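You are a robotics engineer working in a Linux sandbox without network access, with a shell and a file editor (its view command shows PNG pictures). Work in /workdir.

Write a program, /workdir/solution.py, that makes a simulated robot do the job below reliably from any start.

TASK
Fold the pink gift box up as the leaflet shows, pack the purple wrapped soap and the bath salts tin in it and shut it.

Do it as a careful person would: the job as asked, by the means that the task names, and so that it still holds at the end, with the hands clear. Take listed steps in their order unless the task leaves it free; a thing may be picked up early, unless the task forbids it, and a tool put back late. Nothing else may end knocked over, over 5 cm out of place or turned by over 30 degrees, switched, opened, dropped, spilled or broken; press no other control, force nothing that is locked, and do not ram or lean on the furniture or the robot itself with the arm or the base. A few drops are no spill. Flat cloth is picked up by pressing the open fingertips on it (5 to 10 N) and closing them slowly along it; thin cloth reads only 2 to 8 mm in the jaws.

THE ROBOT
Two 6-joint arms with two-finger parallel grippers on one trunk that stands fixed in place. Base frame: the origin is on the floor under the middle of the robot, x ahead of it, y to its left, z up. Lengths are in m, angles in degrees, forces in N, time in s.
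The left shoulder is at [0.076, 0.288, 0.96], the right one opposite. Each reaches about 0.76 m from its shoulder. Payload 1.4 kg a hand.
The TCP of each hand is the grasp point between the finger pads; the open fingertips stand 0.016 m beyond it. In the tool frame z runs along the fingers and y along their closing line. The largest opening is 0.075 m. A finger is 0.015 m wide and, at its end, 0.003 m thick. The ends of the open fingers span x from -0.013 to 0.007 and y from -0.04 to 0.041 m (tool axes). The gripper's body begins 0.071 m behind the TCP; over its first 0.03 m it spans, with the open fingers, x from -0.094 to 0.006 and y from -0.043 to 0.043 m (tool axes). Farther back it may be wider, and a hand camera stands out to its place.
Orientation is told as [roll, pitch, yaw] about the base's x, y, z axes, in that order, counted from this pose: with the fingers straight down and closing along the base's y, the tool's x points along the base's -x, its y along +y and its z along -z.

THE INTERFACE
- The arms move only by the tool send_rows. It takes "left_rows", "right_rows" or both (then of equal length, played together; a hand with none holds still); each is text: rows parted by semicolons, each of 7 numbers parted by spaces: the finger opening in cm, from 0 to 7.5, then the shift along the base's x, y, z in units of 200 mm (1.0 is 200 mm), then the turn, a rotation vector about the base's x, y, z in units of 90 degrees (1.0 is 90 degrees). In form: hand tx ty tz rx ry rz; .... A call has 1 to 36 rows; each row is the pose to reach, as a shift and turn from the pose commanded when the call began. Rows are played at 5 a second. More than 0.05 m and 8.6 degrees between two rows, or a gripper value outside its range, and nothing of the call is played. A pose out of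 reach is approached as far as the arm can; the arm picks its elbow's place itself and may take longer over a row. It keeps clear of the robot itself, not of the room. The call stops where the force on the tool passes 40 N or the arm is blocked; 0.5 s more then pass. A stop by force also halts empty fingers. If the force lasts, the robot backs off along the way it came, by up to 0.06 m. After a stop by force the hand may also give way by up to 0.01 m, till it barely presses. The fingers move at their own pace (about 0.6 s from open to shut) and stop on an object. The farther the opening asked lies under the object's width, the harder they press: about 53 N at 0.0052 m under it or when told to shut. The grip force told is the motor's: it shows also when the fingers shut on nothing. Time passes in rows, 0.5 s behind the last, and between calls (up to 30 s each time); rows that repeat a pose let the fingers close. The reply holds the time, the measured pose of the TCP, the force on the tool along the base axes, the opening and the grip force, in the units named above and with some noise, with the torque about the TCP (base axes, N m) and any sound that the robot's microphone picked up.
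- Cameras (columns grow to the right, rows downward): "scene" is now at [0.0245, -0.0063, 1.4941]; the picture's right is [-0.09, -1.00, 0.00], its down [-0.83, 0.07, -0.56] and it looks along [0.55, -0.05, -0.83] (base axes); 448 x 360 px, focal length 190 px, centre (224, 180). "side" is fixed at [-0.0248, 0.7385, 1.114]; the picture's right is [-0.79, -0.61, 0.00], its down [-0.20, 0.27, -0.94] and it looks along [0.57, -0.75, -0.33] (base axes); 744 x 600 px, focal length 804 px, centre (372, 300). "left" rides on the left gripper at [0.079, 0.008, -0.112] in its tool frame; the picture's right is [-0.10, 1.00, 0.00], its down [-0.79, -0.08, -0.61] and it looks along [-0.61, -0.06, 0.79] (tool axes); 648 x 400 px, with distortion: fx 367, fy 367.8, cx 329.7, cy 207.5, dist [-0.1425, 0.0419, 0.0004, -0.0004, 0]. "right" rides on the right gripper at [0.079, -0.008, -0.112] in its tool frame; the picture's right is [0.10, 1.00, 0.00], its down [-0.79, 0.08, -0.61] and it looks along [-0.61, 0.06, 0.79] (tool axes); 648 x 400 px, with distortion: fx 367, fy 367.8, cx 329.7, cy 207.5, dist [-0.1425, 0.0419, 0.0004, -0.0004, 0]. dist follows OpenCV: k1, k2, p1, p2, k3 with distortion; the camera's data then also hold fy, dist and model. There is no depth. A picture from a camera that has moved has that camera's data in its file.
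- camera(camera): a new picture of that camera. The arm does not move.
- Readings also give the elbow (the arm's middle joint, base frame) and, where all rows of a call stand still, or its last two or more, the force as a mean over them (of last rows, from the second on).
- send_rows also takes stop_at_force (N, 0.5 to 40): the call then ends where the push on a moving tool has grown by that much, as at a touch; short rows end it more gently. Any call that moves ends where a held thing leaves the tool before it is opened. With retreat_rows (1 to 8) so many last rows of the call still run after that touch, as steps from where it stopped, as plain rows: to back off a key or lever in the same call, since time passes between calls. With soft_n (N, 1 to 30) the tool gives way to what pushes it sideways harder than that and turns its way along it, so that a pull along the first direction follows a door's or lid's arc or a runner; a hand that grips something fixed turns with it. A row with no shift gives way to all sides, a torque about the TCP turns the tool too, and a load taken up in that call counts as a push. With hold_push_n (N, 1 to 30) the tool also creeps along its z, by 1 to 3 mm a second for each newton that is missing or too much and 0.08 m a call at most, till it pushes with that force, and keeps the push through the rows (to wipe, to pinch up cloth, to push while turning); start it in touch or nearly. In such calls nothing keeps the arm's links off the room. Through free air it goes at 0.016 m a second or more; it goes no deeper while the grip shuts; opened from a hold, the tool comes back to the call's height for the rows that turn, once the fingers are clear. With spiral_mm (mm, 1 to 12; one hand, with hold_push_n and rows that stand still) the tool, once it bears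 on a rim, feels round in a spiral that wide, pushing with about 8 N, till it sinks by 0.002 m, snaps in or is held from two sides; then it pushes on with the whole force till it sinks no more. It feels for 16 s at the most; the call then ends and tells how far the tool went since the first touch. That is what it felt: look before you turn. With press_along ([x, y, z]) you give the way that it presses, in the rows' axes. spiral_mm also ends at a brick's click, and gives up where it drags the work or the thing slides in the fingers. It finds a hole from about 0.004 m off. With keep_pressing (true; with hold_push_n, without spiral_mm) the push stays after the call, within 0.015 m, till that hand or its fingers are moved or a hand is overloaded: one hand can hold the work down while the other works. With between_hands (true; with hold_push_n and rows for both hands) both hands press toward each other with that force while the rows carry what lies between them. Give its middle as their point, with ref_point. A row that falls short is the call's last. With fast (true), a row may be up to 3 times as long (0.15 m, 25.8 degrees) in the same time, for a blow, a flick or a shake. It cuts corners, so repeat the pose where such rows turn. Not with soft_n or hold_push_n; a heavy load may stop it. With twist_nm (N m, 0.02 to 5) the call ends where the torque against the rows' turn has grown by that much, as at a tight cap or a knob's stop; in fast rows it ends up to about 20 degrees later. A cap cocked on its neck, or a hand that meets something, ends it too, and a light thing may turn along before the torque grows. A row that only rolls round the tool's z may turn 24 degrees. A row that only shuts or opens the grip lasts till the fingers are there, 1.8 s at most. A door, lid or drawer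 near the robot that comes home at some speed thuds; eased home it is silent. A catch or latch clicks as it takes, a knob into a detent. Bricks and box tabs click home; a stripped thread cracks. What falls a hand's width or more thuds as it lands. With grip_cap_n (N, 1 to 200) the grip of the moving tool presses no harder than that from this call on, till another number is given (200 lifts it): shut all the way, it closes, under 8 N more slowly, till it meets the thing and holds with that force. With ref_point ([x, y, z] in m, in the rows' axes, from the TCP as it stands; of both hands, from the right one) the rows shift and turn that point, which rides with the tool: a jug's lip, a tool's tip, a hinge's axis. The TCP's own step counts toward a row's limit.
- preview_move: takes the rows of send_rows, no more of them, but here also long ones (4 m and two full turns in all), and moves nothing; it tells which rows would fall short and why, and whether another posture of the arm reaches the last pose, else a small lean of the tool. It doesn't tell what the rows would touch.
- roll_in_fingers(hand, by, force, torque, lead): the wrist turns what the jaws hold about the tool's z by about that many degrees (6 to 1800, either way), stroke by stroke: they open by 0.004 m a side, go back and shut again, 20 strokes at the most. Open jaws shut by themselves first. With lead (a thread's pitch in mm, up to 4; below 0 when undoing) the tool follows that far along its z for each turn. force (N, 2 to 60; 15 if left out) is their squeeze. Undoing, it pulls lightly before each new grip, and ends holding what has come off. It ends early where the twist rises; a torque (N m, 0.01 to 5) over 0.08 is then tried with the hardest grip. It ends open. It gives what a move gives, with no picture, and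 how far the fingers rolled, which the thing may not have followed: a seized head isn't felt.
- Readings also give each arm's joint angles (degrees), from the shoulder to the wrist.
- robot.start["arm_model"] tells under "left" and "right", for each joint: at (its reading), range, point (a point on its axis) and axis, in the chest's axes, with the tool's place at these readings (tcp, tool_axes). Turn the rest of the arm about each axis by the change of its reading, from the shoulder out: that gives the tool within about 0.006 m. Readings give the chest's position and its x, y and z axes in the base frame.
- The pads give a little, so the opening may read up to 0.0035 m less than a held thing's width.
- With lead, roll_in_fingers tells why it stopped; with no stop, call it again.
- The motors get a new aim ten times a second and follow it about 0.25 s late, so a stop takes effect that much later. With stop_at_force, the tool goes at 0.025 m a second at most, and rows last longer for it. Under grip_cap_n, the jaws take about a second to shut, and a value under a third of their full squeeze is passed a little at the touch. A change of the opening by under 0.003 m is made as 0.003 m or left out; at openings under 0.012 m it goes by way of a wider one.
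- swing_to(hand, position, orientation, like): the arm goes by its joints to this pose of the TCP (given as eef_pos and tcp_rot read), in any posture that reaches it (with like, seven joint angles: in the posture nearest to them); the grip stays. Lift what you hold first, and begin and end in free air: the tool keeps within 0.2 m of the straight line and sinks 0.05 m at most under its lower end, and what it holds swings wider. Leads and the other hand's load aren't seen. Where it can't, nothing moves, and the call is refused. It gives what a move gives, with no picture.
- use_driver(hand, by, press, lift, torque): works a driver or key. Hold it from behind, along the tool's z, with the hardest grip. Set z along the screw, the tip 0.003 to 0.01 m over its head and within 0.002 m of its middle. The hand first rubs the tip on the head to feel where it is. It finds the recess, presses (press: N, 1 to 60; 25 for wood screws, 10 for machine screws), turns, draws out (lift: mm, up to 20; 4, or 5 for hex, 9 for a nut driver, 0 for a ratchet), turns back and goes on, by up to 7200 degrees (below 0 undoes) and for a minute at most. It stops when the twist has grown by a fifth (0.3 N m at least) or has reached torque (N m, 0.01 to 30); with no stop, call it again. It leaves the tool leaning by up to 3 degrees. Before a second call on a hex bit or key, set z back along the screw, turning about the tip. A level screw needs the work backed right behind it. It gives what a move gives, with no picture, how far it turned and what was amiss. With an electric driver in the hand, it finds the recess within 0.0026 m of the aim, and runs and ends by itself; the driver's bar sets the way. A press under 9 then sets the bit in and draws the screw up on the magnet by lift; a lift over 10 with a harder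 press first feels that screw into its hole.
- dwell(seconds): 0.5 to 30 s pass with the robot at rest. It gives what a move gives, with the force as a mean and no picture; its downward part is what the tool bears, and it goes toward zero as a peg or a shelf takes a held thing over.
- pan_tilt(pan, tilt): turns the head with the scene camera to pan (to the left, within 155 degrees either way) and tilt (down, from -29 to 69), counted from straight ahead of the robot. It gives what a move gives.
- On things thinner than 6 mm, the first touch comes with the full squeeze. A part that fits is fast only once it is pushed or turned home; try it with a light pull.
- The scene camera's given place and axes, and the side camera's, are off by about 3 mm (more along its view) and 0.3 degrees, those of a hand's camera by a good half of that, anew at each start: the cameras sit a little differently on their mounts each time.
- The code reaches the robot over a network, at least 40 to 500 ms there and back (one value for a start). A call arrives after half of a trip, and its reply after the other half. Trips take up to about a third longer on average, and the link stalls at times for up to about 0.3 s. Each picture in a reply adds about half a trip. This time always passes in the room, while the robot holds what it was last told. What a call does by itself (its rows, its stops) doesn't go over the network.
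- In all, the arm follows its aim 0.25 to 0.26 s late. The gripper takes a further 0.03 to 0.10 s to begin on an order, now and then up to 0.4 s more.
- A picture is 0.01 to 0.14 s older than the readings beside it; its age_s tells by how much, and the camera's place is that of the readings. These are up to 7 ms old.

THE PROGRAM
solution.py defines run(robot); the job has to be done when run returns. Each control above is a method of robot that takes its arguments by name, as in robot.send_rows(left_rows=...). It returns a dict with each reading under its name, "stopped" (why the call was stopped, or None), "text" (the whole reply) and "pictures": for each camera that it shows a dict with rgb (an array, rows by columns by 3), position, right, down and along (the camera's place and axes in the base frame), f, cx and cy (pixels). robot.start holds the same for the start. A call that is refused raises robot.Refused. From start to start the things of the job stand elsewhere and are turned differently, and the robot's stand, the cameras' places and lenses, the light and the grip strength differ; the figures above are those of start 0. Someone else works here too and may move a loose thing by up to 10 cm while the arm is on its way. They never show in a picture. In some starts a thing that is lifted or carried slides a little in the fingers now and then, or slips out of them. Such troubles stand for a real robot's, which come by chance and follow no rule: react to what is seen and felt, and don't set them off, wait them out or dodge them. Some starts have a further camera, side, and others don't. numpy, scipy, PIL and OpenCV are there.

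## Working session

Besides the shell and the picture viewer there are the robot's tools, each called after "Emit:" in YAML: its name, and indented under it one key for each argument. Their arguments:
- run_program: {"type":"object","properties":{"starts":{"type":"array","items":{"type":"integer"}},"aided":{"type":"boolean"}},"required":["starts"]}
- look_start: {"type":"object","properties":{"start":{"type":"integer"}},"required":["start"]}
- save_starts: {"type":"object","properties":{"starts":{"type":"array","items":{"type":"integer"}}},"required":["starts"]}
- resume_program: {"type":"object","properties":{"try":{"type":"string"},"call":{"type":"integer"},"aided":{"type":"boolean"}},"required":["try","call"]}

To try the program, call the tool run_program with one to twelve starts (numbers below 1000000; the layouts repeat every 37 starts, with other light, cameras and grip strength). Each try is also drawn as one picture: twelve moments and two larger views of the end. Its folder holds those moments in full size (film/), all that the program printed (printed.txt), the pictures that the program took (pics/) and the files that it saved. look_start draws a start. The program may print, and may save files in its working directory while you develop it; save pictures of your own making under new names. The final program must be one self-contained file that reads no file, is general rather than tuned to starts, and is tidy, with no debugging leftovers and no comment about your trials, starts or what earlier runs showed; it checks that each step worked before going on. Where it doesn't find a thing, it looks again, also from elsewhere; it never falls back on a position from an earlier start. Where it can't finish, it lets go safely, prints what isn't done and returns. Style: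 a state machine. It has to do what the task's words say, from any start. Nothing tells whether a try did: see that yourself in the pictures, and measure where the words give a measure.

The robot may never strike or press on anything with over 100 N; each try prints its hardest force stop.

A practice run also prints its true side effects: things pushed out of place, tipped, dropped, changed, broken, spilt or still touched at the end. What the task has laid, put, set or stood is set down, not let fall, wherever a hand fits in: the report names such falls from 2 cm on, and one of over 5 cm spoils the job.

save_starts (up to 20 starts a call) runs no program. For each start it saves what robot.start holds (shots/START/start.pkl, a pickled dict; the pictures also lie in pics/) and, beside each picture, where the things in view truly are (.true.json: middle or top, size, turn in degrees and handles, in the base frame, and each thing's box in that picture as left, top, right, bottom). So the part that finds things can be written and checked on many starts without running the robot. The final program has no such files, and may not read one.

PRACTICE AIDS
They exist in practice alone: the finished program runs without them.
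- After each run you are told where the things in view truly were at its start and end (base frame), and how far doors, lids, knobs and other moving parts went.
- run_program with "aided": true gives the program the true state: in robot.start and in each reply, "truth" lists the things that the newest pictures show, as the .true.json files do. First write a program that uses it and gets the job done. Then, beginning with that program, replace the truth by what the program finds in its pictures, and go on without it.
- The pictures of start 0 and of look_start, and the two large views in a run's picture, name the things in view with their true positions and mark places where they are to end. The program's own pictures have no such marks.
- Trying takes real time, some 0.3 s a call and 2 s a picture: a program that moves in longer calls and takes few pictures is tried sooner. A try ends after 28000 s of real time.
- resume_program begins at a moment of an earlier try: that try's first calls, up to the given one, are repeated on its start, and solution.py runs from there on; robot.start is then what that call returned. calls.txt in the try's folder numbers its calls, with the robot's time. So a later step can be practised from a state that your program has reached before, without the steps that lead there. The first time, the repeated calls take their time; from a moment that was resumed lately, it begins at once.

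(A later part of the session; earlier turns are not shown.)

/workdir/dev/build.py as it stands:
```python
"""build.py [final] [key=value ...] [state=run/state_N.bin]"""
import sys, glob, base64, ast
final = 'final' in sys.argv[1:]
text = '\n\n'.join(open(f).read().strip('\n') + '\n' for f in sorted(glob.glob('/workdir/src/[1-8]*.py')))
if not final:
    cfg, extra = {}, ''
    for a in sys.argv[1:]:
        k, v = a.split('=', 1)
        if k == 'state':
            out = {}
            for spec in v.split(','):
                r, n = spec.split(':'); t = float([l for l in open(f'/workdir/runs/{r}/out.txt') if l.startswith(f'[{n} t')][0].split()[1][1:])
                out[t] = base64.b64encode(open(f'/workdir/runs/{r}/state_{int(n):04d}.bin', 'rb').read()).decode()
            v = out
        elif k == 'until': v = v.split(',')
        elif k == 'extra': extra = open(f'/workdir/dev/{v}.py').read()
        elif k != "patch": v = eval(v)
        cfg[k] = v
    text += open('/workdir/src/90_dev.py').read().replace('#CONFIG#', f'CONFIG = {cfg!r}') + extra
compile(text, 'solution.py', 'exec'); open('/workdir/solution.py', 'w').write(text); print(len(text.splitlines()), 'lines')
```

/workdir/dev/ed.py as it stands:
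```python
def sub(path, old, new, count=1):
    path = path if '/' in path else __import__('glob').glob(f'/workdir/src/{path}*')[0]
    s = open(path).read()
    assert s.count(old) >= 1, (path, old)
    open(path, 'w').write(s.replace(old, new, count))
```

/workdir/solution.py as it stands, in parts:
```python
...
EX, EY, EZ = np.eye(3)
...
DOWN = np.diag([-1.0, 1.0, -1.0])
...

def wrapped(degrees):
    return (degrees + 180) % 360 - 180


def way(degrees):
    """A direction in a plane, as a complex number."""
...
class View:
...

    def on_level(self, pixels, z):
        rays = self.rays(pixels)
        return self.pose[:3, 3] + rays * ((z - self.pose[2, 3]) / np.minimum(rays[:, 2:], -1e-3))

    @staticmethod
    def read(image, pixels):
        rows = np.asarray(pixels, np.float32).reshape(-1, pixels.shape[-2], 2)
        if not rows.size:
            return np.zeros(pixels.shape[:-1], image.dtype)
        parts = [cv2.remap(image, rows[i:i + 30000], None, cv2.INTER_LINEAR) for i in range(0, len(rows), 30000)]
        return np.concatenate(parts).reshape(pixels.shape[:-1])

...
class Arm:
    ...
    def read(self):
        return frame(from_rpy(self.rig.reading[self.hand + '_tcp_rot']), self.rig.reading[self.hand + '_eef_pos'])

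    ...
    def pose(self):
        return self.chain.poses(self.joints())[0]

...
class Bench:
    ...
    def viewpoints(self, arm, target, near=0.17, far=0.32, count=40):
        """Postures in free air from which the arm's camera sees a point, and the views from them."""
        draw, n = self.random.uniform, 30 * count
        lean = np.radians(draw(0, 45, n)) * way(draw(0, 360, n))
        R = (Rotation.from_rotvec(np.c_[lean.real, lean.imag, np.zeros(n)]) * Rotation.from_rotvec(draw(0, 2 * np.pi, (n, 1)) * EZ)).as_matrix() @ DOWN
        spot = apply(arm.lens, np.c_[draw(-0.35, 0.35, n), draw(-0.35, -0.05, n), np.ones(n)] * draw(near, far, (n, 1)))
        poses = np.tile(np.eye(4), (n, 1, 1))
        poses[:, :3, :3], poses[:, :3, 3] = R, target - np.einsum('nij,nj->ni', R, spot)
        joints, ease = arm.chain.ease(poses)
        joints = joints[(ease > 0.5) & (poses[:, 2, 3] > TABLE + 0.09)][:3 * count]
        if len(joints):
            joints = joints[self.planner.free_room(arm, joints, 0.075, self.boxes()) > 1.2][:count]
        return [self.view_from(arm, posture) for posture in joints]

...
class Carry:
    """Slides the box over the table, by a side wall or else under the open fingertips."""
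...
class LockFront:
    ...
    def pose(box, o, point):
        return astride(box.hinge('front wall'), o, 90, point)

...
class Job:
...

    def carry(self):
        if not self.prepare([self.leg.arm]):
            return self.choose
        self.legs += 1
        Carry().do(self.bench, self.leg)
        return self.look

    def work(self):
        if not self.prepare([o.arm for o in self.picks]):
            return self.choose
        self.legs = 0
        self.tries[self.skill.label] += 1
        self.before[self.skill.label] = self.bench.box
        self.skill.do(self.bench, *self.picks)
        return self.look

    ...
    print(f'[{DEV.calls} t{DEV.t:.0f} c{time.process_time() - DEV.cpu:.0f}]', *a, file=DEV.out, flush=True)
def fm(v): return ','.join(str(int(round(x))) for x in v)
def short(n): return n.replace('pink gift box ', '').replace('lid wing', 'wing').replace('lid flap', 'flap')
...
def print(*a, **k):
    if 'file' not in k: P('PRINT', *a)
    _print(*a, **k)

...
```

```bash
cd /workdir; cat > /tmp/e3.py <<'E'
exec(open('/workdir/dev/ed.py').read())
sub('80', '''        self.legs += 1
        Carry()''', '''        self.legs += 1
        self.announce('move the box')
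        Carry()''')
sub('80', '''        self.legs = 0
        self.tries[self.skill.label] += 1
''', '''        self.legs = 0
        self.announce(self.skill.label)
        self.tries[self.skill.label] += 1
''')
sub('80', '''    def carry(self):
''', '''    def announce(self, step):
        print(f"{self.bench.rig.reading['time']:.0f} s: {step}")

    def carry(self):
''')
E
python3 /tmp/e3.py; sleep 75; cat /tmp/dry_b.txt; export OMP_NUM_THREADS=1 OPENBLAS_NUM_THREADS=1; (timeout 100 python3 dev/dry2.py 5 > /tmp/dry_a.txt 2>&1; grep -E "PRINT|CRASH" /tmp/dry/5/out.txt | head -5); python3 dev/build.py final; python3 -m pyflakes solution.py 2>&1 | head; grep -nE "open\(|pickle|truth|DEV|NOTE|#.*(start [0-9]|run|trial)" solution.py | head; awk 'length > 150' solution.py | wc -l; cp -r src /tmp/src_110; cp solution.py /tmp/solution_110.py
```

```text
[3 t11 c13] PRINT 11 s: move the box
[9 t30 c13] PRINT 30 s: fold the right side
[17 t57 c14] PRINT 57 s: fold the right side
[25 t85 c26] PRINT 85 s: move the box
[31 t104 c26] PRINT 104 s: fold the right side
2577 lines
python3.13: No module named pyflakes
1
```

```bash
cd /workdir; sleep 20; cat /tmp/dry_b.txt; tail -3 /tmp/dry/11/out.txt | cut -c1-200; grep -c CRASH /tmp/dry/11/out.txt; python3 - <<'E'
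import ast, builtins, re
t = open('/workdir/solution.py').read(); tree = ast.parse(t)
defined = {n.name for n in ast.walk(tree) if isinstance(n, (ast.FunctionDef, ast.ClassDef))}
stored = {n.id for n in ast.walk(tree) if isinstance(n, ast.Name) and isinstance(n.ctx, ast.Store)} | {a.arg for a in ast.walk(tree) if isinstance(a, ast.arg)}
imp = {a.asname or a.name for n in ast.walk(tree) if isinstance(n, (ast.Import, ast.ImportFrom)) for a in n.names}
exc = {n.name for n in ast.walk(tree) if isinstance(n, ast.ExceptHandler)}
used = {n.id for n in ast.walk(tree) if isinstance(n, ast.Name) and isinstance(n.ctx, ast.Load)}
attrs = {n.attr for n in ast.walk(tree) if isinstance(n, ast.Attribute)}
print('undefined', used - defined - stored - imp - exc - set(dir(builtins)))
print('unused defs', defined - used - attrs - {'__init__', 'run'}); print('unused names', stored - used - attrs - {'_'}, imp - used)
print([l[:60] for l in t.splitlines() if len(l) > 150])
E
```

```text
11 edge 0.30 yaw -4 [440 t1582 c106 carries 13 works 28 ['The box is folded, packed and shut.'] 
[438 t1576 c105] SEEN 407,223,721 yaw 169.4 fw=90 wt=86 iw=93 bw=89 lid=91 flap=87 rs=89 rfe=90 rbe=84 rw=93 ls=89 lfe=90 lbe=87 lw=93
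[440 t1582 c106] PRINT The box is folded, packed and shut.
[440 t1582 c106] END  {'fold the left side': 4, 'fold the right side': 3, 'fold the right front ear': 1, 'fold the left front ear': 1, 'fold the right back ear': 1, 'fold the left back ear': 1, 'roll 
0
undefined set()
unused defs {'wrapped', 'on_level'}
unused names set() set()
['        R = (Rotation.from_rotvec(np.c_[lean.real, lean.imag']
```

```bash
cd /workdir; cat > /tmp/e4.py <<'E'
exec(open('/workdir/dev/ed.py').read())
sub('10', '''def wrapped(degrees):
    return (degrees + 180) % 360 - 180


''', '')
sub('90', '''def fm(v):''', '''def wrapped(degrees): return (degrees + 180) % 360 - 180
def fm(v):''')
sub('30', '''    def on_level(self, pixels, z):
        rays = self.rays(pixels)
        return self.pose[:3, 3] + rays * ((z - self.pose[2, 3]) / np.minimum(rays[:, 2:], -1e-3))

''', '')
sub('60', '''        R = (Rotation.from_rotvec(np.c_[lean.real, lean.imag, np.zeros(n)]) * Rotation.from_rotvec(draw(0, 2 * np.pi, (n, 1)) * EZ)).as_matrix() @ DOWN
''', '''        leaning = Rotation.from_rotvec(np.c_[lean.real, lean.imag, np.zeros(n)])
        R = (leaning * Rotation.from_rotvec(draw(0, 2 * np.pi, (n, 1)) * EZ)).as_matrix() @ DOWN
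''')
E
python3 /tmp/e4.py; export OMP_NUM_THREADS=1 OPENBLAS_NUM_THREADS=1; timeout 25 python3 dev/dry2.py 5 > /tmp/dry_a.txt 2>&1; grep -E "PRINT|CRASH" /tmp/dry/5/out.txt | head -4; python3 dev/build.py final; python3 -c "import solution; print(solution.run)"; rm -rf /tmp/src_110 __pycache__; cp -r src /tmp/src_110; cp solution.py /tmp/solution_110.py; ls runs shots | grep -c "74[0-9][0-9]"
```

```text
[3 t11 c12] PRINT 11 s: move the box
[9 t30 c13] PRINT 30 s: fold the right side
[17 t57 c13] PRINT 57 s: fold the right side
2570 lines
<function run at 0x7fc1a2112fc0>
0
```

Emit:
run_program:
  starts: [7400,7404,7405,7410,7412,7414,7415,7417,7419,7422,7434,7436]
  aided: false

```text
start 7400: the program ran to its end; ended at 1967 s after 616 calls; force stops 2, the hardest at 40 N; side effects: none; picture: runs/110_start7400/film.png
truly, at the start (base frame, m): pink gift box middle [0.462, 0.098, 0.721], turned -14.0 degrees; purple wrapped soap middle [0.556, -0.25, 0.734], turned -80.0 degrees; pink gift box inside top [0.463, 0.1, 0.723], turned -14.0 degrees; bath salts tin middle [0.47, -0.258, 0.734], turned -84.0 degrees; pink gift box left lid wing middle [0.414, 0.308, 0.721], turned to 0.0 degrees (shut 90.0, open 0.0); pink gift box left back ear middle [0.381, 0.218, 0.721], turned to 0.0 degrees (shut 90.0, open 0.0); pink gift box lid flap middle [0.527, 0.367, 0.721], turned to 0.0 degrees (shut 90.0, open 0.0); pink gift box lid middle [0.507, 0.282, 0.721], turned to 0.0 degrees (shut 90.0, open 0.0); pink gift box back wall middle [0.485, 0.193, 0.721], turned to -0.0 degrees (shut 90.0, open 0.0); pink gift box left side middle [0.358, 0.124, 0.721], turned to -0.0 degrees (shut 90.0, open 0.0); black soap tray middle [0.513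, -0.254, 0.724], turned -84.0 degrees; pink gift box right lid wing middle [0.601, 0.263, 0.721], turned to 0.0 degrees (shut 90.0, open 0.0)
truly, at the end (base frame, m): pink gift box middle [0.426, 0.037, 0.721], turned 11.0 degrees; purple wrapped soap middle [0.396, 0.033, 0.733], turned 102.0 degrees; pink gift box inside top [0.425, 0.039, 0.723], turned 11.0 degrees; bath salts tin middle [0.455, 0.047, 0.733], turned -13.0 degrees; black soap tray middle [0.514, -0.254, 0.724], turned -84.0 degrees; pink gift box left back ear middle [0.36, 0.094, 0.747], turned to 89.5 degrees (shut 90.0, open 0.0); pink gift box back wall middle [0.412, 0.108, 0.747], turned to 87.5 degrees (shut 90.0, open 0.0); pink gift box right back ear middle [0.465, 0.115, 0.747], turned to 89.7 degrees (shut 90.0, open 0.0); pink gift box lid middle [0.424, 0.044, 0.773], turned to 92.0 degrees (shut 90.0, open 0.0); pink gift box left front ear middle [0.388, -0.04, 0.747], turned to 89.6 degrees (shut 90.0, open 0.0); pink gift box left lid wing middle [0.35, 0.026, 0.754], turned to 92.4 degrees (shut 90.0, open 0.0)
truly, parts that move: pink gift box left lid wing turns from 90 (shut) to 0 (open) degrees: 0 at the start, 0 to 155.3 on the way, 92.4 at the end; pink gift box left back ear turns from 90 (shut) to 0 (open) degrees: 0 at the start, -3.7 to 150 on the way, 89.5 at the end; pink gift box lid flap turns from 90 (shut) to 0 (open) degrees: 0 at the start, 0 to 122.7 on the way, 87.7 at the end; pink gift box lid turns from 90 (shut) to 0 (open) degrees: 0 at the start, -0.2 to 92 on the way, 92 at the end; pink gift box back wall turns from 90 (shut) to 0 (open) degrees: -0 at the start, -0.3 to 90.5 on the way, 87.5 at the end; pink gift box left side turns from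 90 (shut) to 0 (open) degrees: -0 at the start, -0 to 136.4 on the way, 89.5 at the end; pink gift box right lid wing turns from 90 (shut) to 0 (open) degrees: 0 at the start, 0 to 155.9 on the way, 92.6 at the end; pink gift box right back ear turns from 90 (shut) to 0 (open) degrees: 0 at the start, -1.2 to 155.7 on the way, 89.7 at the end
57 s: move the box
84 s: move the box
105 s: fold the left side
Setback: stopped in row 8 (left hand): the force on the tool passed its limit at 40 N (the readings are from after the stop)
130 s: fold the left side
160 s: fold the left side
Setback: stopped in row 6 (left hand): the force on the tool passed its limit at 40 N (the readings are from after the stop)
181 s: fold the left side
225 s: fold the left side
268 s: move the box
324 s: fold the right side
356 s: fold the right side
390 s: fold the right side
436 s: move the box
531 s: fold the right front ear
586 s: fold the right back ear
653 s: move the box
687 s: fold the left front ear
763 s: move the box
802 s: fold the left back ear
898 s: move the box
923 s: roll the front wall in
1037 s: click the front wall home
1085 s: fold the back wall up
1167 s: move the box
1190 s: fold the right wing
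1225 s: fold the right wing
1255 s: fold the right wing
1304 s: move the box
1346 s: fold the left wing
1374 s: fold the left wing
1405 s: fold the left wing
1449 s: fold the flap
1482 s: fold the flap
1506 s: fold the flap
1542 s: stand the box on its base
1592 s: move the box
1624 s: pack the purple wrapped soap
1694 s: move the box
1746 s: pack the bath salts tin
1810 s: shut the lid
The box is folded, packed and shut.

start 7404: the program ran to its end; ended at 2003 s after 579 calls; force stops 0; side effects: none; picture: runs/110_start7404/film.png
truly, at the start (base frame, m): pink gift box middle [0.511, 0.112, 0.721], turned 147.0 degrees; purple wrapped soap middle [0.588, -0.248, 0.734], turned -79.0 degrees; pink gift box inside top [0.51, 0.11, 0.723], turned 147.0 degrees; bath salts tin middle [0.503, -0.258, 0.734], turned -83.0 degrees; pink gift box right front ear middle [0.473, 0.251, 0.721], turned to -0.0 degrees (shut 90.0, open 0.0); pink gift box right side middle [0.421, 0.169, 0.721], turned to -0.0 degrees (shut 90.0, open 0.0); black soap tray middle [0.545, -0.253, 0.724], turned -83.0 degrees
truly, at the end (base frame, m): pink gift box middle [0.457, -0.003, 0.721], turned 156.0 degrees; purple wrapped soap middle [0.48, -0.017, 0.733], turned -113.0 degrees; pink gift box inside top [0.456, -0.004, 0.723], turned 156.0 degrees; bath salts tin middle [0.42, 0.006, 0.733], turned -170.0 degrees; black soap tray middle [0.545, -0.253, 0.724], turned -83.0 degrees; pink gift box right front ear middle [0.436, 0.081, 0.747], turned to 89.6 degrees (shut 90.0, open 0.0); pink gift box back wall middle [0.427, -0.069, 0.747], turned to 87.6 degrees (shut 90.0, open 0.0); pink gift box left back ear middle [0.478, -0.086, 0.747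], turned to 90.1 degrees (shut 90.0, open 0.0); pink gift box wall top middle [0.484, 0.06, 0.773], turned to 88.9 degrees (shut 90.0, open 0.0); pink gift box right side middle [0.382, 0.03, 0.747], turned to 89.6 degrees (shut 90.0, open 0.0); pink gift box right lid wing middle [0.384, 0.025, 0.752], turned to 89.8 degrees (shut 90.0, open 0.0); pink gift box front wall middle [0.486, 0.063, 0.747], turned to 89.4 degrees (shut 90.0, open 0.0); pink gift box right back ear middle [0.38, -0.043, 0.747], turned to 90.1 degrees (shut 90.0, open 0.0); pink gift box inner wall middle [0.483, 0.057, 0.747], turned to 90.3 degrees (shut 90.0, open 0.0); pink gift box lid flap middle [0.481, 0.052, 0.749], turned to 86.5 degrees (shut 90.0, open 0.0)
truly, parts that move: pink gift box right front ear turns from 90 (shut) to 0 (open) degrees: -0 at the start, -5.9 to 111.1 on the way, 89.6 at the end; pink gift box right side turns from 90 (shut) to 0 (open) degrees: -0 at the start, -0 to 137.4 on the way, 89.6 at the end; pink gift box right back ear turns from 90 (shut) to 0 (open) degrees: 0 at the start, -5.9 to 155 on the way, 90.1 at the end; pink gift box inner wall turns from 90 (shut) to 0 (open) degrees: 0 at the start, 0 to 110 on the way, 90.3 at the end; pink gift box wall top turns from 90 (shut) to 0 (open) degrees: -0 at the start, -0 to 96.8 on the way, 88.9 at the end; pink gift box front wall turns from 90 (shut) to 0 (open) degrees: -0 at the start, -1 to 90.5 on the way, 89.4 at the end; pink gift box lid flap turns from 90 (shut) to 0 (open) degrees: 0 at the start, 0 to 133.6 on the way, 86.5 at the end; pink gift box left lid wing turns from 90 (shut) to 0 (open) degrees: 0 at the start, 0 to 155.4 on the way, 92.1 at the end
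58 s: move the box
93 s: fold the right side
129 s: move the box
158 s: fold the right side
186 s: fold the right side
225 s: move the box
253 s: fold the right side
295 s: move the box
336 s: fold the left side
372 s: fold the left side
406 s: fold the left side
503 s: fold the right back ear
570 s: fold the left front ear
643 s: move the box
669 s: fold the right front ear
737 s: fold the left back ear
798 s: roll the front wall in
908 s: click the front wall home
965 s: move the box
991 s: fold the back wall up
1069 s: fold the left wing
1100 s: fold the left wing
1137 s: fold the left wing
1180 s: move the box
1224 s: fold the right wing
1272 s: move the box
1306 s: fold the right wing
1337 s: fold the right wing
1398 s: move the box
1431 s: move the box
1454 s: fold the flap
1485 s: fold the flap
1531 s: fold the flap
1573 s: move the box
1606 s: stand the box on its base
1662 s: move the box
1705 s: pack the purple wrapped soap
1750 s: pack the bath salts tin
1814 s: shut the lid
The box is folded, packed and shut.

start 7405: the program ran to its end; ended at 2103 s after 618 calls; force stops 0; side effects: none; picture: runs/110_start7405/film.png
truly, at the start (base frame, m): pink gift box middle [0.488, 0.076, 0.721], turned 163.0 degrees; purple wrapped soap middle [0.562, -0.322, 0.734], turned -93.0 degrees; pink gift box inside top [0.487, 0.074, 0.723], turned 163.0 degrees; bath salts tin middle [0.477, -0.312, 0.734], turned -97.0 degrees; pink gift box right front ear middle [0.415, 0.201, 0.721], turned to -0.0 degrees (shut 90.0, open 0.0); pink gift box inner wall middle [0.534, 0.223, 0.721], turned to -0.0 degrees (shut 90.0, open 0.0); black soap tray middle [0.52, -0.317, 0.724], turned -97.0 degrees; pink gift box wall top middle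 [0.526, 0.196, 0.721], turned to -0.0 degrees (shut 90.0, open 0.0); pink gift box right side middle [0.386, 0.108, 0.721], turned to -0.0 degrees (shut 90.0, open 0.0); pink gift box front wall middle [0.517, 0.169, 0.721], turned to -0.0 degrees (shut 90.0, open 0.0); pink gift box lid flap middle [0.405, -0.188, 0.721], turned to 0.0 degrees (shut 90.0, open 0.0)
truly, at the end (base frame, m): pink gift box middle [0.431, 0.031, 0.721], turned 15.0 degrees; purple wrapped soap middle [0.403, 0.021, 0.733], turned 106.0 degrees; pink gift box inside top [0.431, 0.032, 0.723], turned 15.0 degrees; bath salts tin middle [0.467, 0.045, 0.733], turned -62.0 degrees; black soap tray middle [0.52, -0.317, 0.724], turned -97.0 degrees; pink gift box back wall middle [0.412, 0.101, 0.747], turned to 87.5 degrees (shut 90.0, open 0.0); pink gift box left back ear middle [0.361, 0.082, 0.747], turned to 90.0 degrees (shut 90.0, open 0.0); pink gift box right back ear middle [0.464, 0.111, 0.747], turned to 89.5 degrees (shut 90.0, open 0.0); pink gift box left front ear middle [0.399, -0.049, 0.747], turned to 89.6 degrees (shut 90.0, open 0.0); pink gift box lid middle [0.429, 0.038, 0.774], turned to 90.9 degrees (shut 90.0, open 0.0); pink gift box wall top middle [0.449, -0.035, 0.773], turned to 81.7 degrees (shut 90.0, open 0.0)
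truly, parts that move: pink gift box right front ear turns from 90 (shut) to 0 (open) degrees: -0 at the start, -5.2 to 110.3 on the way, 89.6 at the end; pink gift box inner wall turns from 90 (shut) to 0 (open) degrees: -0 at the start, -0 to 107.2 on the way, 97.5 at the end; pink gift box wall top turns from 90 (shut) to 0 (open) degrees: -0 at the start, -0 to 96.2 on the way, 81.7 at the end; pink gift box right side turns from 90 (shut) to 0 (open) degrees: -0 at the start, -0 to 137.1 on the way, 89.1 at the end; pink gift box front wall turns from 90 (shut) to 0 (open) degrees: -0 at the start, -0.2 to 90.5 on the way, 89.5 at the end; pink gift box lid flap turns from 90 (shut) to 0 (open) degrees: 0 at the start, 0 to 119 on the way, 88.5 at the end; pink gift box lid turns from 90 (shut) to 0 (open) degrees: 0 at the start, -0.2 to 90.9 on the way, 90.9 at the end; pink gift box right lid wing turns from 90 (shut) to 0 (open) degrees: 0 at the start, 0 to 165 on the way, 98.1 at the end
67 s: move the box
104 s: move the box
132 s: fold the right side
165 s: fold the right side
197 s: move the box
231 s: fold the right side
265 s: fold the right side
308 s: move the box
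356 s: fold the left side
388 s: fold the left side
418 s: fold the left side
527 s: fold the left back ear
594 s: move the box
610 s: fold the right front ear
705 s: move the box
738 s: fold the left front ear
804 s: fold the right back ear
888 s: move the box
910 s: roll the front wall in
1090 s: click the front wall home
1139 s: fold the back wall up
1211 s: move the box
1239 s: fold the right wing
1279 s: fold the right wing
1312 s: move the box
1340 s: fold the right wing
1375 s: fold the right wing
1418 s: move the box
1461 s: fold the left wing
1496 s: fold the left wing
1527 s: fold the left wing
1568 s: fold the flap
1595 s: fold the flap
1618 s: fold the flap
1653 s: stand the box on its base
1725 s: move the box
1768 s: pack the purple wrapped soap
1842 s: move the box
1875 s: pack the bath salts tin
1937 s: shut the lid
The box is folded, packed and shut.

start 7410: the program ran to its end; ended at 2236 s after 699 calls; force stops 1, the hardest at 40 N; side effects: none; picture: runs/110_start7410/film.png
truly, at the start (base frame, m): pink gift box middle [0.478, 0.181, 0.721], turned -180.0 degrees; purple wrapped soap middle [0.494, -0.2, 0.734], turned -88.0 degrees; pink gift box inside top [0.478, 0.179, 0.723], turned -180.0 degrees; bath salts tin middle [0.408, -0.196, 0.734], turned -92.0 degrees; pink gift box right side middle [0.371, 0.181, 0.721], turned to -0.0 degrees (shut 90.0, open 0.0); pink gift box right front ear middle [0.371, 0.278, 0.721], turned to -0.0 degrees (shut 90.0, open 0.0); pink gift box right back ear middle [0.372, 0.084, 0.721], turned to 0.0 degrees (shut 90.0, open 0.0); pink gift box front wall middle [0.478, 0.278, 0.721], turned to -0.0 degrees (shut 90.0, open 0.0); pink gift box wall top middle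 [0.478, 0.307, 0.721], turned to -0.0 degrees (shut 90.0, open 0.0); pink gift box back wall middle [0.478, 0.083, 0.721], turned to -0.0 degrees (shut 90.0, open 0.0); pink gift box inner wall middle [0.478, 0.335, 0.721], turned to -0.0 degrees (shut 90.0, open 0.0); pink gift box right lid wing middle [0.382, -0.012, 0.721], turned to 0.0 degrees (shut 90.0, open 0.0); pink gift box left side middle [0.586, 0.181, 0.721], turned to -0.0 degrees (shut 90.0, open 0.0); pink gift box lid middle [0.479, -0.009, 0.721], turned to 0.0 degrees (shut 90.0, open 0.0); pink gift box left front ear middle [0.585, 0.278, 0.721], turned to -0.0 degrees (shut 90.0, open 0.0); pink gift box left back ear middle [0.585, 0.084, 0.721], turned to 0.0 degrees (shut 90.0, open 0.0)
truly, at the end (base frame, m): pink gift box middle [0.389, 0.126, 0.721], turned 161.0 degrees; purple wrapped soap middle [0.355, 0.132, 0.733], turned -109.0 degrees; pink gift box inside top [0.388, 0.125, 0.723], turned 161.0 degrees; bath salts tin middle [0.415, 0.108, 0.733], turned 106.0 degrees; pink gift box right front ear middle [0.361, 0.208, 0.747], turned to 89.6 degrees (shut 90.0, open 0.0); pink gift box wall top middle [0.411, 0.191, 0.773], turned to 80.3 degrees (shut 90.0, open 0.0); pink gift box front wall middle [0.412, 0.194, 0.747], turned to 89.5 degrees (shut 90.0, open 0.0); pink gift box lid flap middle [0.408, 0.183, 0.753], turned to 87.9 degrees (shut 90.0, open 0.0); pink gift box inner wall middle [0.41, 0.187, 0.748], turned to 98.8 degrees (shut 90.0, open 0.0); pink gift box right side middle [0.311, 0.153, 0.747], turned to 89.7 degrees (shut 90.0, open 0.0); pink gift box right lid wing middle [0.315, 0.147, 0.754], turned to 91.2 degrees (shut 90.0, open 0.0); pink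 gift box left front ear middle [0.46, 0.174, 0.747], turned to 89.6 degrees (shut 90.0, open 0.0); pink gift box lid middle [0.386, 0.119, 0.773], turned to 91.7 degrees (shut 90.0, open 0.0); black soap tray middle [0.451, -0.197, 0.724], turned -92.0 degrees; pink gift box right back ear middle [0.317, 0.079, 0.747], turned to 90.2 degrees (shut 90.0, open 0.0); pink gift box left lid wing middle [0.458, 0.099, 0.754], turned to 98.0 degrees (shut 90.0, open 0.0)
truly, parts that move: pink gift box right side turns from 90 (shut) to 0 (open) degrees: -0 at the start, -0 to 138.3 on the way, 89.7 at the end; pink gift box right front ear turns from 90 (shut) to 0 (open) degrees: -0 at the start, -7.8 to 111.4 on the way, 89.6 at the end; pink gift box right back ear turns from 90 (shut) to 0 (open) degrees: 0 at the start, -7.8 to 154.9 on the way, 90.2 at the end; pink gift box front wall turns from 90 (shut) to 0 (open) degrees: -0 at the start, -0.4 to 90.5 on the way, 89.5 at the end; pink gift box wall top turns from 90 (shut) to 0 (open) degrees: -0 at the start, -0 to 92.7 on the way, 80.3 at the end; pink gift box back wall turns from 90 (shut) to 0 (open) degrees: -0 at the start, -1 to 90.6 on the way, 87.5 at the end; pink gift box inner wall turns from 90 (shut) to 0 (open) degrees: -0 at the start, -0 to 111.5 on the way, 98.8 at the end; pink gift box right lid wing turns from 90 (shut) to 0 (open) degrees: 0 at the start, 0 to 152.7 on the way, 91.2 at the end
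62 s: move the box
98 s: move the box
122 s: fold the right side
152 s: fold the right side
183 s: fold the right side
235 s: fold the right side
285 s: move the box
331 s: fold the left side
366 s: fold the left side
Setback: stopped in row 5 (left hand): the force on the tool passed its limit at 40 N (the readings are from after the stop)
392 s: fold the left side
430 s: fold the left side
519 s: fold the right back ear
590 s: fold the right front ear
652 s: move the box
675 s: fold the left front ear
744 s: move the box
774 s: fold the left back ear
Setback: the box is not as it was
789 s: fold the left back ear
861 s: move the box
880 s: roll the front wall in
983 s: click the front wall home
1034 s: move the box
1075 s: fold the back wall up
1157 s: move the box
1178 s: fold the left wing
1220 s: fold the left wing
1258 s: fold the left wing
1302 s: move the box
1348 s: fold the right wing
1378 s: fold the right wing
1413 s: fold the right wing
1461 s: move the box
1505 s: move the box
1523 s: fold the flap
1556 s: fold the flap
1586 s: fold the flap
1627 s: move the box
1667 s: stand the box on its base
1714 s: move the box
1770 s: pack the purple wrapped soap
1851 s: move the box
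1880 s: pack the bath salts tin
Setback: stopped in row 5 (right hand): the held thing left the tool
1958 s: move the box
1986 s: pack the bath salts tin
2086 s: shut the lid
The box is folded, packed and shut.

start 7412: the program ran to its end; ended at 2219 s after 651 calls; force stops 0; side effects: none; picture: runs/110_start7412/film.png
truly, at the start (base frame, m): pink gift box middle [0.416, 0.267, 0.721], turned 2.0 degrees; purple wrapped soap middle [0.507, -0.185, 0.734], turned -73.0 degrees; pink gift box inside top [0.416, 0.269, 0.723], turned 2.0 degrees; bath salts tin middle [0.424, -0.204, 0.734], turned -77.0 degrees; pink gift box left front ear middle [0.312, 0.166, 0.721], turned to -0.0 degrees (shut 90.0, open 0.0); pink gift box front wall middle [0.419, 0.17, 0.721], turned to -0.0 degrees (shut 90.0, open 0.0); pink gift box wall top middle [0.42, 0.141, 0.721], turned to -0.0 degrees (shut 90.0, open 0.0); pink gift box inner wall middle [0.421, 0.113, 0.721], turned to -0.0 degrees (shut 90.0, open 0.0); pink gift box left side middle [0.309, 0.264, 0.721], turned to -0.0 degrees (shut 90.0, open 0.0); black soap tray middle [0.465, -0.195, 0.724], turned -77.0 degrees; pink gift box right front ear middle [0.526, 0.174, 0.721], turned to -0.0 degrees (shut 90.0, open 0.0); pink gift box left back ear middle [0.305, 0.36, 0.721], turned to 0.0 degrees (shut 90.0, open 0.0); pink gift box right side middle [0.523, 0.271, 0.721], turned to -0.0 degrees (shut 90.0, open 0.0); pink gift box back wall middle [0.412, 0.365, 0.721], turned to -0.0 degrees (shut 90.0, open 0.0); pink gift box right back ear middle [0.519, 0.368, 0.721], turned to 0.0 degrees (shut 90.0, open 0.0); pink gift box left lid wing middle [0.313, 0.456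, 0.721], turned to 0.0 degrees (shut 90.0, open 0.0)
truly, at the end (base frame, m): pink gift box middle [0.349, 0.108, 0.721], turned 169.0 degrees; purple wrapped soap middle [0.318, 0.113, 0.733], turned -101.0 degrees; pink gift box inside top [0.348, 0.106, 0.723], turned 169.0 degrees; bath salts tin middle [0.389, 0.093, 0.733], turned -128.0 degrees; pink gift box wall top middle [0.362, 0.175, 0.773], turned to 87.6 degrees (shut 90.0, open 0.0); pink gift box right front ear middle [0.31, 0.185, 0.747], turned to 89.6 degrees (shut 90.0, open 0.0); pink gift box front wall middle [0.362, 0.179, 0.747], turned to 89.4 degrees (shut 90.0, open 0.0); pink gift box inner wall middle [0.361, 0.172, 0.748], turned to 91.6 degrees (shut 90.0, open 0.0); pink gift box lid flap middle [0.36, 0.167, 0.752], turned to 87.4 degrees (shut 90.0, open 0.0); pink gift box left front ear middle [0.413, 0.165, 0.747], turned to 89.6 degrees (shut 90.0, open 0.0); pink gift box right side middle [0.268, 0.124, 0.747], turned to 89.3 degrees (shut 90.0, open 0.0); pink gift box right lid wing middle [0.275, 0.118, 0.754], turned to 98.5 degrees (shut 90.0, open 0.0); pink gift box lid middle [0.347, 0.101, 0.773], turned to 92.3 degrees (shut 90.0, open 0.0); black soap tray middle [0.465, -0.195, 0.724], turned -77.0 degrees; pink gift box left lid wing middle [0.421, 0.09, 0.754], turned to 96.6 degrees (shut 90.0, open 0.0); pink gift box left side middle [0.428, 0.093, 0.747], turned to 90.3 degrees (shut 90.0, open 0.0)
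truly, parts that move: pink gift box left front ear turns from 90 (shut) to 0 (open) degrees: -0 at the start, -3.1 to 111.3 on the way, 89.6 at the end; pink gift box front wall turns from 90 (shut) to 0 (open) degrees: -0 at the start, -1.2 to 90.5 on the way, 89.4 at the end; pink gift box wall top turns from 90 (shut) to 0 (open) degrees: -0 at the start, -0 to 97.8 on the way, 87.6 at the end; pink gift box inner wall turns from 90 (shut) to 0 (open) degrees: -0 at the start, -0 to 108.6 on the way, 91.6 at the end; pink gift box left side turns from 90 (shut) to 0 (open) degrees: -0 at the start, -0 to 136 on the way, 90.3 at the end; pink gift box right front ear turns from 90 (shut) to 0 (open) degrees: -0 at the start, -1.4 to 115.3 on the way, 89.6 at the end; pink gift box left back ear turns from 90 (shut) to 0 (open) degrees: 0 at the start, -3.1 to 155 on the way, 89.5 at the end; pink gift box right side turns from 90 (shut) to 0 (open) degrees: -0 at the start, -0 to 131.4 on the way, 89.3 at the end
66 s: move the box
95 s: move the box
117 s: fold the left side
152 s: move the box
180 s: fold the left side
216 s: fold the left side
260 s: move the box
312 s: fold the right side
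346 s: move the box
386 s: fold the right side
426 s: fold the right side
543 s: fold the right front ear
611 s: move the box
646 s: fold the left front ear
719 s: move the box
739 s: fold the right back ear
809 s: move the box
835 s: fold the left back ear
920 s: move the box
935 s: roll the front wall in
1049 s: click the front wall home
1151 s: move the box
1198 s: fold the back wall up
1271 s: move the box
1292 s: fold the left wing
1328 s: fold the left wing
1363 s: fold the left wing
1396 s: fold the left wing
1438 s: move the box
1494 s: fold the right wing
1529 s: fold the right wing
1565 s: fold the right wing
1618 s: fold the right wing
1662 s: move the box
1699 s: fold the flap
1734 s: fold the flap
1763 s: fold the flap
1804 s: move the box
1830 s: stand the box on its base
1892 s: move the box
1930 s: pack the purple wrapped soap
1992 s: pack the bath salts tin
2056 s: shut the lid
The box is folded, packed and shut.

start 7414: the program ran to its end; ended at 1971 s after 582 calls; force stops 0; side effects: none; picture: runs/110_start7414/film.png
truly, at the start (base frame, m): pink gift box middle [0.472, 0.175, 0.721], turned 174.0 degrees; purple wrapped soap middle [0.604, -0.256, 0.734], turned -85.0 degrees; pink gift box inside top [0.472, 0.173, 0.723], turned 174.0 degrees; bath salts tin middle [0.518, -0.258, 0.734], turned -89.0 degrees; pink gift box right side middle [0.366, 0.186, 0.721], turned to -0.0 degrees (shut 90.0, open 0.0); pink gift box right front ear middle [0.375, 0.283, 0.721], turned to -0.0 degrees (shut 90.0, open 0.0); pink gift box right back ear middle [0.356, 0.089, 0.721], turned to 0.0 degrees (shut 90.0, open 0.0); pink gift box front wall middle [0.482, 0.272, 0.721], turned to -0.0 degrees (shut 90.0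, open 0.0); pink gift box back wall middle [0.463, 0.078, 0.721], turned to -0.0 degrees (shut 90.0, open 0.0); pink gift box wall top middle [0.485, 0.301, 0.721], turned to -0.0 degrees (shut 90.0, open 0.0); pink gift box right lid wing middle [0.358, -0.007, 0.721], turned to 0.0 degrees (shut 90.0, open 0.0); pink gift box inner wall middle [0.487, 0.329, 0.721], turned to -0.0 degrees (shut 90.0, open 0.0); pink gift box lid middle [0.454, -0.013, 0.721], turned to -0.0 degrees (shut 90.0, open 0.0); pink gift box left side middle [0.579, 0.164, 0.721], turned to -0.0 degrees (shut 90.0, open 0.0); pink gift box left front ear middle [0.588, 0.262, 0.721], turned to -0.0 degrees (shut 90.0, open 0.0); pink gift box left back ear middle [0.569, 0.068, 0.721], turned to 0.0 degrees (shut 90.0, open 0.0)
truly, at the end (base frame, m): pink gift box middle [0.496, -0.047, 0.721], turned 12.0 degrees; purple wrapped soap middle [0.47, -0.053, 0.733], turned 101.0 degrees; pink gift box inside top [0.496, -0.046, 0.723], turned 12.0 degrees; bath salts tin middle [0.536, -0.036, 0.733], turned -136.0 degrees; black soap tray middle [0.561, -0.257, 0.724], turned -89.0 degrees; pink gift box left front ear middle [0.458, -0.125, 0.747], turned to 89.6 degrees (shut 90.0, open 0.0); pink gift box wall top middle [0.51, -0.115, 0.773], turned to 85.4 degrees (shut 90.0, open 0.0); pink gift box front wall middle [0.51, -0.118, 0.747], turned to 89.5 degrees (shut 90.0, open 0.0); pink gift box inner wall middle [0.509, -0.111, 0.748], turned to 93.8 degrees (shut 90.0, open 0.0); pink gift box lid flap middle [0.508, -0.106, 0.753], turned to 88.0 degrees (shut 90.0, open 0.0); pink gift box left side middle [0.416, -0.064, 0.747], turned to 89.6 degrees (shut 90.0, open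 0.0); pink gift box left lid wing middle [0.421, -0.059, 0.754], turned to 93.8 degrees (shut 90.0, open 0.0); pink gift box right front ear middle [0.561, -0.104, 0.747], turned to 89.6 degrees (shut 90.0, open 0.0)
truly, parts that move: pink gift box right side turns from 90 (shut) to 0 (open) degrees: -0 at the start, -0 to 136.7 on the way, 89.1 at the end; pink gift box right front ear turns from 90 (shut) to 0 (open) degrees: -0 at the start, -4.4 to 111.5 on the way, 89.6 at the end; pink gift box right back ear turns from 90 (shut) to 0 (open) degrees: 0 at the start, -4.4 to 155.1 on the way, 90.6 at the end; pink gift box front wall turns from 90 (shut) to 0 (open) degrees: -0 at the start, -0.4 to 90.5 on the way, 89.5 at the end; pink gift box back wall turns from 90 (shut) to 0 (open) degrees: -0 at the start, -1 to 90.6 on the way, 87.6 at the end; pink gift box wall top turns from 90 (shut) to 0 (open) degrees: -0 at the start, -0 to 96.4 on the way, 85.4 at the end; pink gift box right lid wing turns from 90 (shut) to 0 (open) degrees: 0 at the start, 0 to 155.8 on the way, 93 at the end; pink gift box inner wall turns from 90 (shut) to 0 (open) degrees: -0 at the start, -0 to 108 on the way, 93.8 at the end
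59 s: fold the right side
96 s: fold the right side
127 s: fold the right side
169 s: fold the right side
208 s: move the box
252 s: fold the left side
284 s: fold the left side
314 s: fold the left side
347 s: fold the left side
387 s: move the box
499 s: fold the right front ear
578 s: fold the left back ear
639 s: fold the left front ear
704 s: move the box
727 s: fold the right back ear
801 s: move the box
820 s: roll the front wall in
958 s: click the front wall home
1060 s: fold the back wall up
1148 s: move the box
1171 s: fold the right wing
1202 s: fold the right wing
1237 s: fold the right wing
1306 s: move the box
1346 s: fold the left wing
1378 s: fold the left wing
1413 s: fold the left wing
1458 s: fold the flap
1484 s: fold the flap
1507 s: fold the flap
1554 s: stand the box on its base
1601 s: move the box
1634 s: pack the purple wrapped soap
1700 s: move the box
1747 s: pack the bath salts tin
1802 s: shut the lid
The box is folded, packed and shut.

start 7415: the program ran to its end; ended at 2025 s after 612 calls; force stops 0; side effects: none; picture: runs/110_start7415/film.png
truly, at the start (base frame, m): pink gift box middle [0.486, 0.102, 0.721], turned 145.0 degrees; purple wrapped soap middle [0.555, -0.261, 0.734], turned -93.0 degrees; pink gift box inside top [0.485, 0.101, 0.723], turned 145.0 degrees; bath salts tin middle [0.47, -0.25, 0.734], turned -97.0 degrees; pink gift box lid flap middle [0.325, -0.123, 0.721], turned to 0.0 degrees (shut 90.0, open 0.0); pink gift box left lid wing middle [0.452, -0.11, 0.721], turned to 0.0 degrees (shut 90.0, open 0.0); pink gift box lid middle [0.376, -0.052, 0.721], turned to -0.0 degrees (shut 90.0, open 0.0); black soap tray middle [0.513, -0.256, 0.724], turned -97.0 degrees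; pink gift box right front ear middle [0.455, 0.244, 0.721], turned to -0.0 degrees (shut 90.0, open 0.0); pink gift box right lid wing middle [0.296, 0.001, 0.721], turned to 0.0 degrees (shut 90.0, open 0.0); pink gift box right side middle [0.398, 0.164, 0.721], turned to -0.0 degrees (shut 90.0, open 0.0); pink gift box left back ear middle [0.517, -0.039, 0.721], turned to 0.0 degrees (shut 90.0, open 0.0); pink gift box back wall middle [0.429, 0.023, 0.721], turned to -0.0 degrees (shut 90.0, open 0.0); pink gift box right back ear middle [0.342, 0.085, 0.721], turned to 0.0 degrees (shut 90.0, open 0.0); pink gift box inner wall middle [0.575, 0.228, 0.721], turned to -0.0 degrees (shut 90.0, open 0.0); pink gift box wall top middle [0.559, 0.205, 0.721], turned to -0.0 degrees (shut 90.0, open 0.0)
truly, at the end (base frame, m): pink gift box middle [0.421, -0.012, 0.721], turned 156.0 degrees; purple wrapped soap middle [0.447, -0.029, 0.733], turned 65.0 degrees; pink gift box inside top [0.42, -0.013, 0.723], turned 156.0 degrees; bath salts tin middle [0.389, -0.007, 0.733], turned -142.0 degrees; black soap tray middle [0.512, -0.256, 0.724], turned -97.0 degrees; pink gift box left back ear middle [0.441, -0.096, 0.747], turned to 90.0 degrees (shut 90.0, open 0.0); pink gift box back wall middle [0.391, -0.078, 0.747], turned to 87.6 degrees (shut 90.0, open 0.0); pink gift box right front ear middle [0.401, 0.072, 0.747], turned to 89.6 degrees (shut 90.0, open 0.0); pink gift box right back ear middle [0.344, -0.052, 0.747], turned to 90.0 degrees (shut 90.0, open 0.0); pink gift box wall top middle [0.448, 0.051, 0.773], turned to 80.1 degrees (shut 90.0, open 0.0); pink gift box front wall middle [0.45, 0.054, 0.747], turned to 89.5 degrees (shut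 90.0, open 0.0)
truly, parts that move: pink gift box lid flap turns from 90 (shut) to 0 (open) degrees: 0 at the start, 0 to 128.8 on the way, 87.8 at the end; pink gift box left lid wing turns from 90 (shut) to 0 (open) degrees: 0 at the start, 0 to 164.4 on the way, 98.3 at the end; pink gift box lid turns from 90 (shut) to 0 (open) degrees: -0 at the start, -0.1 to 95.1 on the way, 91.9 at the end; pink gift box right front ear turns from 90 (shut) to 0 (open) degrees: -0 at the start, -1.1 to 111.7 on the way, 89.6 at the end; pink gift box right lid wing turns from 90 (shut) to 0 (open) degrees: 0 at the start, 0 to 163.9 on the way, 97.9 at the end; pink gift box right side turns from 90 (shut) to 0 (open) degrees: -0 at the start, -0 to 134.8 on the way, 89.7 at the end; pink gift box left back ear turns from 90 (shut) to 0 (open) degrees: 0 at the start, -0.1 to 156.1 on the way, 90 at the end; pink gift box back wall turns from 90 (shut) to 0 (open) degrees: -0 at the start, -0.9 to 90.6 on the way, 87.6 at the end
60 s: move the box
93 s: fold the right side
125 s: fold the right side
158 s: move the box
190 s: fold the right side
216 s: fold the right side
257 s: move the box
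299 s: fold the left side
330 s: fold the left side
361 s: fold the left side
472 s: move the box
497 s: fold the right back ear
570 s: move the box
602 s: fold the left front ear
665 s: move the box
690 s: fold the left back ear
759 s: move the box
784 s: fold the right front ear
865 s: move the box
897 s: roll the front wall in
1013 s: click the front wall home
1075 s: fold the back wall up
1160 s: move the box
1187 s: fold the left wing
1217 s: fold the left wing
1246 s: fold the left wing
1278 s: fold the left wing
1324 s: move the box
1372 s: fold the right wing
1409 s: fold the right wing
1440 s: fold the right wing
1482 s: fold the right wing
1526 s: fold the flap
1557 s: fold the flap
1585 s: fold the flap
1622 s: fold the flap
1666 s: stand the box on its base
1729 s: move the box
1763 s: pack the purple wrapped soap
1818 s: pack the bath salts tin
1864 s: shut the lid
The box is folded, packed and shut.

start 7417: the program ran to its end; ended at 2211 s after 634 calls; force stops 0; side effects: none; picture: runs/110_start7417/film.png
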